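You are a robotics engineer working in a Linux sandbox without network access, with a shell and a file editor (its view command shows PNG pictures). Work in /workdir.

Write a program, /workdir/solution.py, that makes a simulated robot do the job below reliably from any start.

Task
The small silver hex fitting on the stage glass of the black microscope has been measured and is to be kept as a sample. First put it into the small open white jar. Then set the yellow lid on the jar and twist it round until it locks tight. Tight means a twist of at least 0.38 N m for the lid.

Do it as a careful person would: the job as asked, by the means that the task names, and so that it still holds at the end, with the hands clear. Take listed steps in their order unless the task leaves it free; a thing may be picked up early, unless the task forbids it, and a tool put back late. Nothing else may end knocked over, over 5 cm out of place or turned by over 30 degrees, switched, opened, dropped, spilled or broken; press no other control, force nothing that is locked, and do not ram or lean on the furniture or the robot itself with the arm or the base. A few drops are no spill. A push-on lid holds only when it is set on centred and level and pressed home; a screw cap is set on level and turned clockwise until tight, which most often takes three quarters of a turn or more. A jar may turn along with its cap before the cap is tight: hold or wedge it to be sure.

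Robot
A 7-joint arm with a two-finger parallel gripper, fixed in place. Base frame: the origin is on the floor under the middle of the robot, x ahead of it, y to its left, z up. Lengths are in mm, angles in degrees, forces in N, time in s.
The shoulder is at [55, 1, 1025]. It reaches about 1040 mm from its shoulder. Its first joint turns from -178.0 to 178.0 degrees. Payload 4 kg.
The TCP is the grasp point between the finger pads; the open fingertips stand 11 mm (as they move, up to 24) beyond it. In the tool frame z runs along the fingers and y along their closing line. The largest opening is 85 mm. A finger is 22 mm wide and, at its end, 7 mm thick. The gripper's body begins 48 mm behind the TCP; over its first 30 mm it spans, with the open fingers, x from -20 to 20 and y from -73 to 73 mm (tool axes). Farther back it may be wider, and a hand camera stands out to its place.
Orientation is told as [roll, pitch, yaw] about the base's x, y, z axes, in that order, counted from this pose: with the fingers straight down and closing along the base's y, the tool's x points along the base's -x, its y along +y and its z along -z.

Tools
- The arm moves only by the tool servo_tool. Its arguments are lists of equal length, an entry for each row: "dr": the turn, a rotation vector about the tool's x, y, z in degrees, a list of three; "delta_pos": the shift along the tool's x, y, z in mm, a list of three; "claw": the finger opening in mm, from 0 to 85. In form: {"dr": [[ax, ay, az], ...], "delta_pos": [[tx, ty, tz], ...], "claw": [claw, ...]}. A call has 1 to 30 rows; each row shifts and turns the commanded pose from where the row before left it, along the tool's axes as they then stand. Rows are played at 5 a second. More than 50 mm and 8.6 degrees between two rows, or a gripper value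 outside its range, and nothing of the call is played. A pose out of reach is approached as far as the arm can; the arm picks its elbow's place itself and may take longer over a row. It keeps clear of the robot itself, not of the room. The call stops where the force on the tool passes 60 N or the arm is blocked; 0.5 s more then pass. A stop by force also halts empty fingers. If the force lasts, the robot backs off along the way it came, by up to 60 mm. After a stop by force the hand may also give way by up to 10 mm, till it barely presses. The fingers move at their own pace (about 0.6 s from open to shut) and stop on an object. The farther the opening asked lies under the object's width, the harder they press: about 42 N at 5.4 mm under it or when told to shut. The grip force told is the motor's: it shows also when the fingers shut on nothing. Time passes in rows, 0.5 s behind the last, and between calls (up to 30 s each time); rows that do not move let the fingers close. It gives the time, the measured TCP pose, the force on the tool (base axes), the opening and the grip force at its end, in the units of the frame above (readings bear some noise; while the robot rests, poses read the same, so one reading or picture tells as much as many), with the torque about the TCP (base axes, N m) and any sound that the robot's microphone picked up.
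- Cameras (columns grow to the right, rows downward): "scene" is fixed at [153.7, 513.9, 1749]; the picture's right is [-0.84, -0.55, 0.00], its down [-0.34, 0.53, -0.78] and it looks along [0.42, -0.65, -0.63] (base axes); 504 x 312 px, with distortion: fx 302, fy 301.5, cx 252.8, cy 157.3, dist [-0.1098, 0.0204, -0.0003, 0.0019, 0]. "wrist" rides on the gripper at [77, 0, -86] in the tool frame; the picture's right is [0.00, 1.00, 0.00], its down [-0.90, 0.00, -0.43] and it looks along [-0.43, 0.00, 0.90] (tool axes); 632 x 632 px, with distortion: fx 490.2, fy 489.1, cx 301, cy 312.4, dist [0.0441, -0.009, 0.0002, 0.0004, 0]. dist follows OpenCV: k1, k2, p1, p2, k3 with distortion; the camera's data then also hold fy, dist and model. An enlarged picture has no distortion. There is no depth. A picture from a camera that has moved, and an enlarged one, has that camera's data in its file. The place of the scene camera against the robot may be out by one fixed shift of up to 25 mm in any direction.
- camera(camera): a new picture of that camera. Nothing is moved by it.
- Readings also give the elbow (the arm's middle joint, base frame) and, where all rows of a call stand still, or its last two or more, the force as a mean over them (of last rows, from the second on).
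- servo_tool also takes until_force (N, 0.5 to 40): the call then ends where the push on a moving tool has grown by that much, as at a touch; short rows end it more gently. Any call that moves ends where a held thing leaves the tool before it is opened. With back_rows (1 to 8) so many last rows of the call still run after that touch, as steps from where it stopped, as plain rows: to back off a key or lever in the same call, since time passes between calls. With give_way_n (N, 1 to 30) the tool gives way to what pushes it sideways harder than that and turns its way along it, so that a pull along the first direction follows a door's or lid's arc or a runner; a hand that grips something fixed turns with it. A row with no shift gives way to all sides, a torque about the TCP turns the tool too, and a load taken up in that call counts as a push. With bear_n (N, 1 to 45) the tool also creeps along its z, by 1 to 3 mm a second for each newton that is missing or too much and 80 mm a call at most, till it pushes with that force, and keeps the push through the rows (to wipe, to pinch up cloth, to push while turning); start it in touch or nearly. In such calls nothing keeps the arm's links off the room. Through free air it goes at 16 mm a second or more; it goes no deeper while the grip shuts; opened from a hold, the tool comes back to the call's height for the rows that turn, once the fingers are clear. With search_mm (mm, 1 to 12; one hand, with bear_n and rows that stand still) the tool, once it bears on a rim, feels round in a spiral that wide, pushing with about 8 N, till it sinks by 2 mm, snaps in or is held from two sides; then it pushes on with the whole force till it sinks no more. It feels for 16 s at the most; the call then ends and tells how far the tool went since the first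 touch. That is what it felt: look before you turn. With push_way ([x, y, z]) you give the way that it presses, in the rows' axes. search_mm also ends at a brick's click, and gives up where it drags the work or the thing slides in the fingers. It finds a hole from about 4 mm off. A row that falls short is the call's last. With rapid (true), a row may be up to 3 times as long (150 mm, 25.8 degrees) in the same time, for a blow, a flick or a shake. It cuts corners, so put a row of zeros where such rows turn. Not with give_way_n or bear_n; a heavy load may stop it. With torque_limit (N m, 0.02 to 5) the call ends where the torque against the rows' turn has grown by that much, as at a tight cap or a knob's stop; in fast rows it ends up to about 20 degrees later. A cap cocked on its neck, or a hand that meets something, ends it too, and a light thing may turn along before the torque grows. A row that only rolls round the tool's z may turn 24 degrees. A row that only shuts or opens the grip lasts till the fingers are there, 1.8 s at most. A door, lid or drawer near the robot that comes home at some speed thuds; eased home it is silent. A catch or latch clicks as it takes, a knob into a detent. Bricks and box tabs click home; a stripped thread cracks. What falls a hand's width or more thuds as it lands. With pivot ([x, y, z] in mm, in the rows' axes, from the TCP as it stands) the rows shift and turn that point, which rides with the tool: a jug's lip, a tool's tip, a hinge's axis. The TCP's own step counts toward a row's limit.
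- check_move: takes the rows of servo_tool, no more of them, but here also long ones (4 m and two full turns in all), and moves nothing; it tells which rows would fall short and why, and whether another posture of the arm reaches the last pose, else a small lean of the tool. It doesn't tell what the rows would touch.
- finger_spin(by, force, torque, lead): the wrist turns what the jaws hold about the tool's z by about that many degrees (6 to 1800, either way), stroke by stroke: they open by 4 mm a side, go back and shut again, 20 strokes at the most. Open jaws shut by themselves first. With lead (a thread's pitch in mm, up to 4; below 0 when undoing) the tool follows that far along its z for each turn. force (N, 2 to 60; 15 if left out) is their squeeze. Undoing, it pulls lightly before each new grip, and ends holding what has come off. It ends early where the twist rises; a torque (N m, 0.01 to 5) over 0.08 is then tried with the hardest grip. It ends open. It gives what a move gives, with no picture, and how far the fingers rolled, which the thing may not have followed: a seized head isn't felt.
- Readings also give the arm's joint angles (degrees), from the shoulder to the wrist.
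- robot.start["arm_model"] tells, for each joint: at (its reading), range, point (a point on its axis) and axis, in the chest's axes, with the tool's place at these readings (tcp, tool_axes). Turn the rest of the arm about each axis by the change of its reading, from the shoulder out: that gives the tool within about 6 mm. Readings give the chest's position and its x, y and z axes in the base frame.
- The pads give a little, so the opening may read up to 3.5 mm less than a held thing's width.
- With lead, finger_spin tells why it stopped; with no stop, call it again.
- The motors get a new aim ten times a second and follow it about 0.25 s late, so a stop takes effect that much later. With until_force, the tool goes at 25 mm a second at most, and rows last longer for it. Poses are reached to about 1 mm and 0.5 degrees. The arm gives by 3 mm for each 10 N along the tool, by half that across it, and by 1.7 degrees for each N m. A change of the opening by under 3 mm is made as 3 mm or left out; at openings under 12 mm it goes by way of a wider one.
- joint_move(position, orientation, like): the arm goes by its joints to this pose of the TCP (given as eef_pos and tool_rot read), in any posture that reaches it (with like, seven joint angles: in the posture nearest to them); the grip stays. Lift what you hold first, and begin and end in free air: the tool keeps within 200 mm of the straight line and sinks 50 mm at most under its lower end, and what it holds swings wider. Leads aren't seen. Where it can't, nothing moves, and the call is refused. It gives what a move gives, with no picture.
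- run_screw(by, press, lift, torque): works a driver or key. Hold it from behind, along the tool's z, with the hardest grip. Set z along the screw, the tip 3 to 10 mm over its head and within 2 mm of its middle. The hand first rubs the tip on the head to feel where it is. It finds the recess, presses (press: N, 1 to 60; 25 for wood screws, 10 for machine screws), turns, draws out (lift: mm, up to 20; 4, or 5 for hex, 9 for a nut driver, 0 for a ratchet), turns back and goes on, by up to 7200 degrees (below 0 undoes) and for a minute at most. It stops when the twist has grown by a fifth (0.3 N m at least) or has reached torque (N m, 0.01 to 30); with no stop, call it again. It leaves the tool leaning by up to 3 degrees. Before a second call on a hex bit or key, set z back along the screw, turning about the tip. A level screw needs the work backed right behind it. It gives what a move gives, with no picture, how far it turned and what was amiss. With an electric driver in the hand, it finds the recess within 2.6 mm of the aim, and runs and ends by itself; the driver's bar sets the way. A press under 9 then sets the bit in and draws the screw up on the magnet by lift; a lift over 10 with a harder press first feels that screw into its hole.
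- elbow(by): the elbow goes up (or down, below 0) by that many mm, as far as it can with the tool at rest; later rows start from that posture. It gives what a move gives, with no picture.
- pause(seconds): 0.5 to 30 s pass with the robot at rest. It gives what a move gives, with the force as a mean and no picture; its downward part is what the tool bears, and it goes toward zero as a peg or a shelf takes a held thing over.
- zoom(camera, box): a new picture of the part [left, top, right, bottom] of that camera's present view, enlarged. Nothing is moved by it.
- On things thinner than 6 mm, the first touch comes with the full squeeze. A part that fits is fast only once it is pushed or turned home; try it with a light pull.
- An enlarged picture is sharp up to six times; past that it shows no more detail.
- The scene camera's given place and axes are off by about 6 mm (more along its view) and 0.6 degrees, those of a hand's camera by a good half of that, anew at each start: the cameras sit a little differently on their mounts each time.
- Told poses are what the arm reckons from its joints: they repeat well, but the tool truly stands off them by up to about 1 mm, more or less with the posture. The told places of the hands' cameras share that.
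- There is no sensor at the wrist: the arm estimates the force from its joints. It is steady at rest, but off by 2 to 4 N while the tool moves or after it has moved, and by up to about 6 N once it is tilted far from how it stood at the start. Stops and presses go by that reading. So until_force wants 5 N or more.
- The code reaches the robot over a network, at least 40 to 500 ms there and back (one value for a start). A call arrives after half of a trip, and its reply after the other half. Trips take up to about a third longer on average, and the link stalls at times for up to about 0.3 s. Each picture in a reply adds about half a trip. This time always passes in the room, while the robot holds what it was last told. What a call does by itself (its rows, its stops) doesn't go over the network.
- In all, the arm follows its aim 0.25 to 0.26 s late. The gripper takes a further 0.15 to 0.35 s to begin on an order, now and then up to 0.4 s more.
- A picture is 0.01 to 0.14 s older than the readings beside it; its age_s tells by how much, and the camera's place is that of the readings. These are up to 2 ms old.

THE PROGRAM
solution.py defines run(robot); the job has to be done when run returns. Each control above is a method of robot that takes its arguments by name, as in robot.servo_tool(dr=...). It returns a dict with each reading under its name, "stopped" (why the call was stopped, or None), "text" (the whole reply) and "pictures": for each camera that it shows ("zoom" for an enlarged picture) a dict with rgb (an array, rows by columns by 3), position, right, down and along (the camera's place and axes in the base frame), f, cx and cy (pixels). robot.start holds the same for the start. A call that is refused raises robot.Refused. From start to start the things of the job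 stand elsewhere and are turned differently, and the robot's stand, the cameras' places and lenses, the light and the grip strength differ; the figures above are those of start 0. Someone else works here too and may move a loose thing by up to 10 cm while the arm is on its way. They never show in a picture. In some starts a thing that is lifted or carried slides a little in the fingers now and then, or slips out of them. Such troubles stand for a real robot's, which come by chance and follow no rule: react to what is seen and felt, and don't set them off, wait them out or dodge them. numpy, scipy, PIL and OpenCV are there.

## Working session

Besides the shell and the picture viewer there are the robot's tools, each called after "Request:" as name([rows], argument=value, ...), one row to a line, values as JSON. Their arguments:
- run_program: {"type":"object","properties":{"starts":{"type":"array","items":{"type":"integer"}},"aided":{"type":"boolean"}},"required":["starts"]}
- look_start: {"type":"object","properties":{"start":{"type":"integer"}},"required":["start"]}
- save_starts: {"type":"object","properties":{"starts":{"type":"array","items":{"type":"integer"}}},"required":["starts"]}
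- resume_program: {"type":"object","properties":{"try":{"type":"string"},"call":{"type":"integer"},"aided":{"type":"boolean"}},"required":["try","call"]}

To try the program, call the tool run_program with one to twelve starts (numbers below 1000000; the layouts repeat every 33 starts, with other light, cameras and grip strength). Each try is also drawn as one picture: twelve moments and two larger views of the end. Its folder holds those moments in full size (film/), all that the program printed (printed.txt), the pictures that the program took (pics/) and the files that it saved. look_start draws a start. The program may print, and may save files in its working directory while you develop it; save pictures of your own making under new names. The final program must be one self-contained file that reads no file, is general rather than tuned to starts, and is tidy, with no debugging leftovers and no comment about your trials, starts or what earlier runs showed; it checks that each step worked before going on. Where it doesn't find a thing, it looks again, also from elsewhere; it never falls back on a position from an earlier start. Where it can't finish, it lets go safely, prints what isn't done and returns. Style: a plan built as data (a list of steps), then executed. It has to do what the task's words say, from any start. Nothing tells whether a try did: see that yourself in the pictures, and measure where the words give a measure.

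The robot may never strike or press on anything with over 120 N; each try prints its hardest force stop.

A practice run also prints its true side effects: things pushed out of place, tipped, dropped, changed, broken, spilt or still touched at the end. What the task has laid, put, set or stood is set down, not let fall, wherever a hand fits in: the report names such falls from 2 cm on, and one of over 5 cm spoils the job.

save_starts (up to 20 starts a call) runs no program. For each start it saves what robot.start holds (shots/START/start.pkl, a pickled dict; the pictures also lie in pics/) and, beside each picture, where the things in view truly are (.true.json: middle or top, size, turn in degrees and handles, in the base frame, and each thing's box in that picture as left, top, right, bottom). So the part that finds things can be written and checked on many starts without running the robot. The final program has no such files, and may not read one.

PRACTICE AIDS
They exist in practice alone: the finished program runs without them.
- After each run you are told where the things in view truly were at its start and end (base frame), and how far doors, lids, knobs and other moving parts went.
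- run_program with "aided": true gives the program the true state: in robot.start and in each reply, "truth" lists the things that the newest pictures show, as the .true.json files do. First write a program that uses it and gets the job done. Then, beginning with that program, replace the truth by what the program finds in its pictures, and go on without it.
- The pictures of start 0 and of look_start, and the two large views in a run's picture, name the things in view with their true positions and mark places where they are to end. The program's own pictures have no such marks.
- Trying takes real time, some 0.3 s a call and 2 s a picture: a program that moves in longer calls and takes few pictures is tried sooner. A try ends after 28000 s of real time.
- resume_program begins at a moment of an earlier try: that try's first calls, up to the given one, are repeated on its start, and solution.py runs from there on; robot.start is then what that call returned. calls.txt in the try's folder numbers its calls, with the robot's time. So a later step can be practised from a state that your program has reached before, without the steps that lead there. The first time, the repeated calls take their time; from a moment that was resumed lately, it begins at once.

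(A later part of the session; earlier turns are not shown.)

```bash
cd /workdir; sed -n 1,560p solution.py
```

```text
"""Put the hex fitting from the microscope's stage glass into the jar and screw the yellow lid on tight.

Lengths are in mm, angles in degrees and forces in N. Everything is found with the cameras. One hand cannot
hold the jar and turn the lid, so for the last twist the jar is wedged between the counter and the front of
the microscope's base, and afterwards it is put back where it stood.
"""
import contextlib
import functools
import itertools
from collections import Counter, namedtuple

import cv2
import numpy as np
from scipy.ndimage import gaussian_filter, map_coordinates
from scipy.optimize import least_squares
from scipy.sparse.csgraph import dijkstra
from scipy.spatial.transform import Rotation

# The workplace and the things, heights above the floor.
COUNTER_Z = 914.0
CLUTTER_Z = COUNTER_Z + 65        # nothing loose on the counter is taller
GLASS_Z, GLASS_HALF = 1140.0, 75.0
BASE_FRONT = -140.0               # from the lens axis to the front of the microscope's base
COUNTER_EDGE = -264.0             # from the lens axis to the counter's front edge
JAR_R, MOUTH_R, RIM_Z = 28.0, 18.0, COUNTER_Z + 58
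LID_R, LID_H, CAPPED_Z = 23.5, 15.0, COUNTER_Z + 62
HEX_R, HEX_H, STUB_R, BORE_R, FITTING_H = 15.0, 11.7, 9.8, 4.7, 30.0
RESTS = {0: FITTING_H / 2, 99: 12.2, 180: FITTING_H / 2}      # how the fitting can rest: tilt, height of its middle

# Where to look for things, in the microscope's frame.
COUNTER_SPOTS = [(-110, 400), (-110, 620), (-140, 260), (90, 420), (-140, 820)]
FITTING_SPOTS = [(0, 0), (-110, 300), (-20, 140), (-200, 80), (-110, 480), (60, 290), (-200, -130)]

# The robot.
MAST, MAST_R = (-50.0, 185.0), 36.0           # the post behind the arm
ARM_R = 80.0
CAMERA, CAMERA_AIM = np.array([77.0, 0.0, -86.0]), np.array([-0.43, 0.0, 0.90])
FINGERTIP = 23.6                  # beyond the TCP when the fingers are shut
GIVE = 0.4                        # about how far the arm gives, mm for each N

# How things are handled.
FITTING_GRIP = 13.0               # from the fitting's middle to where it is taken
HOVER = 5.0                       # how far a thing is lifted straight up before it is drawn away
CAP_GRIP_Z = COUNTER_Z + 69
JAR_GRIP_Z, LIFT = COUNTER_Z + 56.5, 12.0
JAR_TILTS = (30.0, 70.0, 50.0)    # of the hand that carries the jar; the flat ones reach under the stage
BEFORE_BASE, BESIDE_BASE = 180.0, 220.0
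WEDGE_Y, LANE_X = 42.0, -206.0    # between the dial and the feed screw, and the free way there
BARE = (0.0, 420.0)               # up to here no cases lie beside the microscope
THREAD, THREAD_PUSH = 400.0, 14.0             # a turn and a push that run the lid down its thread
EDGE_SIDE = 48.0                  # where the fingers bear on the lid's edge, from straight opposite the base
EDGE_SLOPE = 35.0                 # how their tips slope there
EDGE_FORCE = np.array([-28.0, 9.5, 41.0])     # on the hand while it wedges the jar so, in the microscope's frame
EDGE_WAY = (-2.5, 10.0)           # between where and where they stay on the edge, along its tangent there
EDGE_STROKES = (8.0, 5.0)         # by which they drive it along
TIGHT = 0.38                      # N m
ATTEMPTS, VAIN_SEARCHES = 12, 4               # so many of one step, and so many in all, before giving up

# The microscope and its surroundings in its own frame: x toward the wall, y to the left.
BOXES = np.array([
    (-118, 118, -210, 210, 1080, 1140),       # stage
    (-124, 124, -124, 124, 1005, 1080),       # cross slide
    (-140, 295, -178, 178, 914, 1008),        # base
    (-216, -118, -92, -34, 1032, 1092),       # feed screw
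    (-168, -137, 96, 126, 963, 993),          # lamp dial
    (35, 155, -48, 48, 1310, 1900),           # head
    (148, 285, -75, 75, 1005, 1900),          # column
    (-150, 330, -900, -215, 914, 1200),       # readout
    (60, 330, -900, -150, 1200, 1900),        # monitor
    (300, 900, -2000, 2000, 0, 3000),         # wall
], float)
POSTS = [(42.0, 1260.0, 1293.0), (35.0, 1290.0, 1900.0)]     # ring light and lens: radius, bottom, top

UP = np.array([0.0, 0.0, 1.0])
TOOL_AT_ZERO = np.diag([-1.0, 1.0, -1.0])
Pose = namedtuple("Pose", "p R")
Hold = namedtuple("Hold", "name gap hand thing")


class Setback(Exception):
    """A step did not work this time."""


def unit(v):
    return np.asarray(v, float) / np.linalg.norm(v)


def wrap(degrees, period=360.0):
    return (degrees + period / 2) % period - period / 2


def toward(heading):
    return np.array([np.cos(np.radians(heading)), np.sin(np.radians(heading)), 0.0])


def bearing(v):
    return float(np.degrees(np.arctan2(v[1], v[0])))


def angle(cosine):
    return float(np.degrees(np.arccos(np.clip(cosine, -1, 1))))


def at(p, z):
    return np.array([p[0], p[1], z], float)


def at_level(places, z):
    flat = places.reshape(-1, 2)
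    return np.column_stack([flat, np.full(len(flat), z)])


def apart(p, q):
    return float(np.hypot(p[0] - q[0], p[1] - q[1]))


def turned(degrees):
    """The matrix of a rotation vector."""
    return Rotation.from_rotvec(degrees, degrees=True).as_matrix()


def turn_between(R0, R1):
    """The rotation vector from R0 to R1 in the axes of R0."""
    return Rotation.from_matrix(R0.T @ R1).as_rotvec(degrees=True)


def tool(heading, tilt=0.0):
    """Tool axes with the fingers raised by tilt toward the heading, closing level, the camera on top."""
    ahead, s, c = toward(heading), np.sin(np.radians(tilt)), np.cos(np.radians(tilt))
    x, z = ahead * c + UP * s, ahead * s - UP * c
    return np.column_stack([x, np.cross(z, x), z])


def heading_of(R):
    return bearing(np.cross(UP, R[:, 1]))


def tilt_of(R):
    return angle(-R[2, 2])


def shifted(pose, by):
    return Pose(pose.p + by, pose.R)


def is_near(a, b, distance, degrees):
    return np.linalg.norm(a.p - b.p) < distance and np.linalg.norm(turn_between(a.R, b.R)) < degrees


def between(a, b, step, degrees):
    """Evenly spaced poses on the straight way from a (left out) to b."""
    turn = turn_between(a.R, b.R)
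    n = int(max(1, np.ceil(np.linalg.norm(b.p - a.p) / step), np.ceil(np.linalg.norm(turn) / degrees)))
    return [Pose(a.p + (b.p - a.p) * k / n, a.R @ turned(turn * k / n)) for k in range(1, n + 1)]


def moved_with(hand, then, thing):
    """Where a thing is that lay so when the hand, which has held it since, was at the pose then."""
    turn = hand.R @ then.R.T
    return Pose(hand.p + turn @ (thing.p - then.p), turn @ thing.R)


def standing(hand, thing, place):
    """The pose of the hand that stands the thing in it at this place: upright, or on its head if it is so now."""
    turn = Rotation.align_vectors([UP if thing.R[2, 2] > -0.7 else -UP], [thing.R[:, 2]])[0].as_matrix()
    return Pose(place + turn @ (hand.p - thing.p), turn @ hand.R)


def spun(pose, place, degrees, axis=UP):
    """The pose, turned about this axis through this place."""
    turn = turned(axis * degrees)
    return Pose(place + turn @ (pose.p - place), turn @ pose.R)


def grid(centre, spans, steps):
    axes = [c + np.arange(-span, span + step / 2, step) for c, span, step in zip(centre, spans, steps)]
    return np.stack(np.meshgrid(*axes, indexing="ij"), -1)


def circle(radius, n=48):
    a = np.linspace(0, 2 * np.pi, n, endpoint=False)
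    return radius * np.column_stack([np.cos(a), np.sin(a), np.zeros(n)])


def cheapest_chain(costs, passable):
    """The cheapest chain of passable links from the first node to the last, without the first; or None."""
    passable = functools.cache(passable)
    while True:
        _, before = dijkstra(costs, indices=0, return_predecessors=True)
        chain = [len(costs) - 1]
        while before[chain[0]] >= 0:
            chain.insert(0, before[chain[0]])
        if len(chain) == 1:
            return None
        links = list(zip(chain, chain[1:]))
        blocked = next((link for link in links[-1:] + links if not passable(*link)), None)
        if blocked is None:
            return chain[1:]
        costs[blocked] = np.inf


def cheapest_picks(costs, changes):
    """One column for each row of costs, so that these and the costs of changing column are least; or None."""
    totals = [costs[0]]
    for row in costs[1:]:
        totals.append((totals[-1][:, None] + changes).min(0) + row)
    picks = [totals[-1].argmin()]
    for total in totals[-2::-1]:
        picks.insert(0, (total + changes[:, picks[0]]).argmin())
    return picks if np.isfinite(totals[-1].min()) else None


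def box_edges(*spans):
    axes = [np.linspace(lo, hi, int(abs(hi - lo) / 12) + 2) for lo, hi in spans]
    return [p for p in itertools.product(*axes) if sum(v in span for v, span in zip(p, spans)) >= 2]


def finger_parts(opening):
    """Points on the edges of each finger's pad and links, in the tool frame."""
    half, tip = opening / 2, 24 - opening ** 2 / 560
    parts = [((-11, 11), (half, half + 9), (tip - 40, tip)),
             ((-14, 14), (half + 3, half + 26), (tip - 62, tip - 36)),
             ((-18, 18), (half / 2 + 12, half / 2 + 52), (-80, tip - 62))]
    return [np.array(box_edges(*part)) * (1, side, 1) for part in parts for side in (-1, 1)]


@functools.cache
def hand_points(opening):
    """Points on the outside of the hand, its camera and the wrist, in the tool frame; with no opening, no fingers."""
    camera = [(x, y, z) for x, z in ((77, -115), (88, -109), (99, -103), (93, -93), (87, -84), (66, -95))
              for y in (-14, 0, 14)]
    housings = box_edges((-55, -32), (-20, 20), (-122, -85)) + box_edges((35, 81), (-51, 51), (-167, -140))
    wrist = [circle(38 if z > -250 else 48, 16) + z * UP for z in range(-350, -70, 25)]
    return np.vstack([camera, housings] + wrist + (finger_parts(opening) if opening else []))


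class Site:
    """The microscope's frame and the room that it leaves."""

    def __init__(self, centre, yaw):
        self.origin, self.yaw, self.axes = at(centre, 0), yaw, turned(UP * yaw)

    def local(self, points):
        return (points - self.origin) @ self.axes

    def point(self, x, y, z):
        return self.origin + self.axes @ (x, y, z)

    def below(self, point):
        """The place on the stage or the counter under a point."""
        x, y, z = self.local(point)
        return at(point, GLASS_Z if abs(x) < BOXES[0, 1] and abs(y) < BOXES[0, 3] and z > GLASS_Z - 5 else COUNTER_Z)

    def distance(self, points):
        """How far each point is from the microscope and the mast."""
        p = self.local(points)
        out = np.maximum(BOXES[:, 0::2] - p[..., None, :], p[..., None, :] - BOXES[:, 1::2])
        gaps = [np.linalg.norm(np.maximum(out, 0), axis=-1).min(-1),
                np.linalg.norm(points[..., :2] - MAST, axis=-1) - MAST_R]
        r, z = np.hypot(p[..., 0], p[..., 1]), p[..., 2]
        gaps += [np.hypot(np.maximum(r - radius, 0), z - np.clip(z, lo, hi)) for radius, lo, hi in POSTS]
        return np.min(gaps, axis=0)

    def hazard(self, points):
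        """From 0 to 1, how readily a small thing that falls from each point would bounce off the counter."""
        x, y, z = np.moveaxis(self.local(points), -1, 0)
        margins = np.minimum(BOXES[0, 1] - abs(x), BOXES[0, 3] - abs(y)), x - COUNTER_EDGE
        return np.exp(-sum(np.maximum(margin, 0) / (10 + 0.2 * np.maximum(z - level, 0))
                           for margin, level in zip(margins, (GLASS_Z, COUNTER_Z))))

    def open_places(self, near, reach, eye):
        """Places round near, on the stage or the counter as that is, where a small thing shows from this eye."""
        places = at_level(grid(near[:2], (reach, reach), (4, 4)), near[2])
        x, y, _ = self.local(places).T
        places = places[(abs(x) < BOXES[0, 1] - 8) & (abs(y) < BOXES[0, 3] - 8) if near[2] >= GLASS_Z
                        else x > COUNTER_EDGE + 15]
        gaps = self.distance(np.linspace(places + UP * 15, eye, 16))
        return places[(gaps[0] > 12) & (gaps.min(0) > 4)]

    def clearance(self, poses, opening, floor=0.0, things=()):
        """A row each for the microscope, a floor and these loose things: its gap to the hand at each pose."""
        points = np.array([pose.p + hand_points(opening) @ pose.R.T for pose in poses])
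        gaps = [self.distance(points), points[..., 2] - floor]
        for thing in things:
            beside = np.linalg.norm((points - thing)[..., :2], axis=-1) - JAR_R
            gaps.append(np.hypot(np.maximum(beside, 0), np.maximum(points[..., 2] - thing[2] - 6, 0)))
        return np.min(gaps, axis=2)


class Kinematics:
    """The arm's geometry, from the model that the robot tells."""

    def __init__(self, start):
        model, chest = start["arm_model"], np.array(start["chest position"])
        self.angles, self.limits = np.array(model["at"]), np.array(model["range"], float)
        self.points = np.array(model["point"]) + chest
        self.axes = np.array([unit(axis) for axis in model["axis"]])
        self.tcp = Pose(np.array(model["tcp"]) + chest, np.array(model["tool_axes"]).T)
        self.shoulder = at(self.points[0], self.points[1][2])
        self.upper_arm = float(np.linalg.norm(self.points[3] - self.points[1]))
        self.forearm = float(np.linalg.norm(self.points[5] - self.points[3]))
        self.hand_length = float((self.tcp.p - self.points[5]) @ self.tcp.R[:, 2])

    def pose(self, joints):
        R, shift = np.eye(3), np.zeros(3)
        for turn, point in zip(turned(self.axes * (joints - self.angles)[:, None]), self.points):
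            shift, R = shift + R @ (point - turn @ point), R @ turn
        return Pose(R @ self.tcp.p + shift, R @ self.tcp.R)

    def wrist(self, pose):
        return pose.p - self.hand_length * pose.R[:, 2] - self.shoulder

    def posture(self, pose):
        """The joint angles that reach the pose with the wrist bent forward and the elbow up, or aside from the mast."""
        wrist, upper, fore = self.wrist(pose), self.upper_arm, self.forearm
        reach, ahead = min(np.linalg.norm(wrist), upper + fore - 1), bearing(wrist)
        rise = angle((reach ** 2 + upper ** 2 - fore ** 2) / (2 * upper * reach))
        aside = turned(unit(wrist) * np.clip(1.5 * (ahead - 70), 0, 50))
        elbow = aside @ turned(toward(ahead - 90) * rise) @ unit(wrist) * upper
        swing = ahead + wrap(bearing(elbow) - ahead, 180)
        lean = np.degrees(np.arctan2(elbow @ toward(swing), elbow[2]))
        R = turned(UP * swing) @ turned((0, lean, 0))
        forearm = R.T @ unit(wrist - elbow)
        twist, bend = bearing(forearm), angle(forearm[2])
        hand = (R @ turned(UP * twist) @ turned((0, bend, 0))).T @ pose.R
        return np.array([swing, lean, -twist, bend, -bearing(hand[:, 2]), angle(hand[2, 2]), bearing(hand[2])])

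    def stages(self, start, end):
        """Postures on the even way from start to end, so close that the tool keeps near straight lines between."""
        path = np.array([self.pose(joints).p for joints in np.linspace(start, end, 13)])
        line = np.linspace(path[0], path[-1], 40)
        stray = np.linalg.norm(path[:, None] - line, axis=-1).min(1).max()
        if stray < 150 and path[:, 2].min() > line[:, 2].min() - 30:
            return [end]
        return self.stages(start, (start + end) / 2) + self.stages((start + end) / 2, end)

    def links(self, joints):
        """Points along the upper arm and the forearm."""
        R = turned(UP * joints[0]) @ turned((0, joints[1], 0))
        elbow = self.shoulder + self.upper_arm * R[:, 2]
        wrist = elbow + self.forearm * (R @ turned(-UP * joints[2]) @ turned((0, joints[3], 0)))[:, 2]
        return np.vstack([np.linspace(self.shoulder, elbow, 6), np.linspace(elbow, wrist, 9)])

    def ease(self, pose):
        """Up to 1 where the arm holds this pose freely; below 0 where it is stretched, folded or locked straight."""
        wrist, joints = self.wrist(pose), self.posture(pose)
        slack = self.upper_arm + self.forearm - np.linalg.norm(wrist)
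        spare = np.minimum(joints - self.limits[:, 0], self.limits[:, 1] - joints).min()
        return min(1, (slack - 8) / 70, (np.hypot(*wrist[:2]) - 90) / 90, (joints[5] - 10) / 25, (spare - 3) / 12)


class Arm:
    """Moves of the tool to poses in the base frame."""

    def __init__(self, robot):
        self.robot, self.reading, self.claw = robot, robot.start, 85.0
        self.kinematics = Kinematics(robot.start)

    @property
    def pose(self):
        turn = Rotation.from_euler("xyz", self.reading["tool_rot"], degrees=True).as_matrix()
        return Pose(np.array(self.reading["eef_pos"], float), turn @ TOOL_AT_ZERO)

    @property
    def joints(self):
        return np.array(self.reading["joint angles"], float)

    @property
    def force(self):
        return np.array(self.reading.get("mean force", self.reading["wrist_force"]), float)

    @property
    def gap(self):
        return self.reading["finger_gap"]

    @property
    def opening(self):
        return max(1, round(self.gap))

    def rows(self, poses):
        pairs = list(zip([self.pose] + poses, poses))
        return {"dr": [turn_between(a.R, b.R).tolist() for a, b in pairs],
                "delta_pos": [(a.R.T @ (b.p - a.p)).tolist() for a, b in pairs],
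                "claw": [float(self.claw)] * len(pairs)}

    def play(self, poses, **options):
        """Play one row for each pose; tells why the arm stopped early, or None."""
        rows = self.rows(poses)
        for first in range(0, len(poses), 30):
            self.reading = self.robot.servo_tool(**{k: v[first:first + 30] for k, v in rows.items()}, **options)
            if self.reading["stopped"]:
                return self.reading["stopped"]
        return None

    def move(self, *goals, step=30.0, **options):
        """Go straight from goal to goal, with a halt after each long stretch; it is a setback not to arrive."""
        poses = []
        for a, b in zip((self.pose,) + goals, goals):
            poses += between(a, b, step, 7.0) + [b] * int(np.linalg.norm(b.p - a.p) > step)
        stopped = self.play(poses, **options)
        if not stopped and np.linalg.norm(self.pose.p - goals[-1].p) > 6:
            stopped = self.play(between(self.pose, goals[-1], step, 7.0), **options)
        if stopped or np.linalg.norm(self.pose.p - goals[-1].p) > 8:
            raise Setback(f"the arm did not get there ({stopped or 'out of reach'})")

    def settle(self, goal, **options):
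        """Go to the goal, and once more if much error is left."""
        self.move(goal, **options)
        if not is_near(self.pose, goal, 1.2, 1):
            self.move(goal, **options)

    def feel(self, by, force=6.0):
        """Creep along this shift; tells whether something was touched."""
        return bool(self.play(between(self.pose, shifted(self.pose, by), 2.0, 7.0), until_force=force))

    def grip(self, opening):
        if opening != self.claw:
            self.claw = opening
            self.play([self.pose])

    def rest(self):
        self.play([self.pose] * 2)

    def unload(self):
        """Give way to what the tool presses on, so that nothing springs when the fingers open."""
        for _ in range(3):
            if np.linalg.norm(self.force) > 6:
                self.play(between(self.pose, shifted(self.pose, self.force * GIVE), 4.0, 7.0))

    def swing(self, pose, joints=None):
        """Go by the joints to the pose, in this posture or the usual one."""
        joints = self.kinematics.posture(pose) if joints is None else joints
        angles = Rotation.from_matrix(pose.R @ TOOL_AT_ZERO).as_euler("xyz", degrees=True)
        self.reading = self.robot.joint_move(position=pose.p.tolist(), orientation=angles.tolist(),
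                                             like=joints.tolist())
        if self.reading["stopped"]:
            raise Setback(f"the arm did not get there ({self.reading['stopped']})")


class View:
    """A picture and its camera. For the wrist camera, mount is its error in the tool frame: shift and turn."""

    def __init__(self, picture, hand=None, gap=None, mount=np.zeros(6)):
        self.picture, self.hand, self.gap = picture, hand, gap
        self.focal = np.array([picture["f"], picture.get("fy", picture["f"])])
        self.middle = np.array([picture["cx"], picture["cy"]])
        self.lens = np.array(picture.get("dist", np.zeros(5)), float)
        self.remount(mount)
        rgb = picture["rgb"].astype(np.float32)
        self.light = np.log(rgb.mean(2) + 10)
        yellow = np.log((rgb[..., 1] + 10) / (rgb[..., 2] + 10))
        self.yellow = yellow - np.median(yellow)
        self.hidden = np.zeros(self.light.shape, np.float32)
        if hand is not None:
            for part in finger_parts(gap):
                part = np.vstack([part, part + (0, 4 * np.sign(part[0, 1]), 0)])
                outline = cv2.convexHull(self.project(hand.p + part @ hand.R.T).clip(-3000, 3000).astype(np.int32))
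                cv2.fillConvexPoly(self.hidden, outline, np.nan)

    def remount(self, mount):
        self.position = np.array(self.picture["position"], float)
        self.axes = np.column_stack([self.picture[name] for name in ("right", "down", "along")])
        if self.hand is not None:
            self.position = self.position + self.hand.R @ mount[:3]
            self.axes = turned(self.hand.R @ mount[3:]) @ self.axes

    def project(self, points):
        ray = (points - self.position) @ self.axes
        x, y = np.moveaxis(np.clip(ray[..., :2] / np.maximum(ray[..., 2:], 1e-3), -9, 9), -1, 0)
        k1, k2, p1, p2, _ = self.lens
        r2 = np.minimum(x * x + y * y, 1.6)
        gain = 1 + k1 * r2 + k2 * r2 * r2
        bent = np.stack([x * gain + 2 * p1 * x * y + p2 * (r2 + 2 * x * x),
                         y * gain + 2 * p2 * x * y + p1 * (r2 + 2 * y * y)], -1)
        return self.middle + self.focal * bent

    def on_level(self, pixels, z):
        """Where the rays of these pixels meet the level z."""
        flat = ((np.asarray(pixels, float) - self.middle) / self.focal).reshape(-1, 1, 2)
        flat = cv2.undistortPoints(flat, np.eye(3), self.lens)[:, 0]
        rays = np.column_stack([flat, np.ones(len(flat))]) @ self.axes.T
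        return self.position + rays * (z - self.position[2]) / rays[:, 2:]

    def edges(self):
        """For each pixel a complex number: its size tells how sharp an edge is there, half its angle the way across."""
        down, right = np.gradient(gaussian_filter(self.light, 0.7))
        change = (right + 1j * down) ** 2
        return gaussian_filter(change, 0.6) / (gaussian_filter(abs(change), 0.6) + 0.015 ** 2)

    def detail(self, finest, coarsest):
        """How much the light varies between these two sizes in pixels."""
        return abs(gaussian_filter(self.light, finest) - gaussian_filter(self.light, coarsest))

    def sample(self, image, points):
        """The image's values at these points of the room; NaN where they are out of sight."""
        u, v = np.moveaxis(self.project(points), -1, 0)
        return map_coordinates(image + self.hidden, [v, u], order=1, cval=np.nan)


def average(values, least=0.5):
    """The mean along the last axis of what is in sight; NaN where too little of it is."""
    seen = np.isfinite(values)
    mean = np.where(seen, values, 0).sum(-1) / np.maximum(seen.sum(-1), 1)
    return np.where(seen.mean(-1) >= least, mean, np.nan)


def search(score, centre, spans, steps, refinements=0):
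    """The best place on a grid, then on ever finer ones round it, and its score."""
    steps = np.array(steps, float)
    for _ in range(refinements + 1):
        places = grid(centre, spans, steps).reshape(-1, len(steps))
        scores = np.concatenate([score(places[k:k + 4000]) for k in range(0, len(places), 4000)])
        scores = np.nan_to_num(scores, nan=-9.0)
        centre, spans, steps = places[scores.argmax()], steps, steps / 3
    return centre, float(scores.max())


def peaks(places, scores, count, spacing):
    """So many of the best places, apart from each other; those without a score above 0 are left out."""
    scores = np.nan_to_num(scores)
    for _ in range(count):
        if np.any(scores > 0):
            place = places[scores.argmax()]
            scores = scores * (np.linalg.norm(places - place, axis=1) > spacing)
            yield place


def placed(shape, places):
    """Copies of a shape's points at places (x, y) or (x, y, yaw)."""
    yaw = np.radians(places[:, 2:3]) if places.shape[1] > 2 else np.zeros((len(places), 1))
    c, s, (x, y, z) = np.cos(yaw), np.sin(yaw), shape.T
    return np.stack([places[:, :1] + c * x - s * y, places[:, 1:2] + s * x + c * y, z + 0 * c], -1)


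def square(half, z, count):
    along = np.linspace(-0.85, 0.85, count) * GLASS_HALF
    return np.array([p for a in along for side in (-half, half) for p in ((a, side, z), (side, a, z))])


def fit_glass(view, near, reach, turn):
    """The place (x, y, yaw) about this one where the edges of the stage glass show best, or None. To a camera
    that sits askew, the glass seems a little larger or smaller than it is."""
    def edges(half, width):
        def score(places):
            inside, outside = (view.sample(view.light, placed(square(half + out, GLASS_Z, 12), places))
                               for out in (-width, width))
            return average(np.clip(inside - outside, -0.6, 0.6), 0.8)
        return score

    rough, _ = search(edges(GLASS_HALF, 8), near, (reach, reach, turn), (4, 4, 3))
    fits = []
    for half in GLASS_HALF + np.arange(-6, 7, 1.5):
        place, sharpness = search(edges(half, 2.5), rough, (8, 8, 4), (1.6, 1.6, 1), 1)
        fits.append((sharpness, *search(edges(half, 0.8), place, (2.4, 2.4, 1.5), (0.8, 0.8, 0.5))))
    sharpness, place, _ = max(fits, key=lambda fit: fit[0] + fit[2])
    return place if sharpness > 0.42 else None


def find_glass(view, shoulder):
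```

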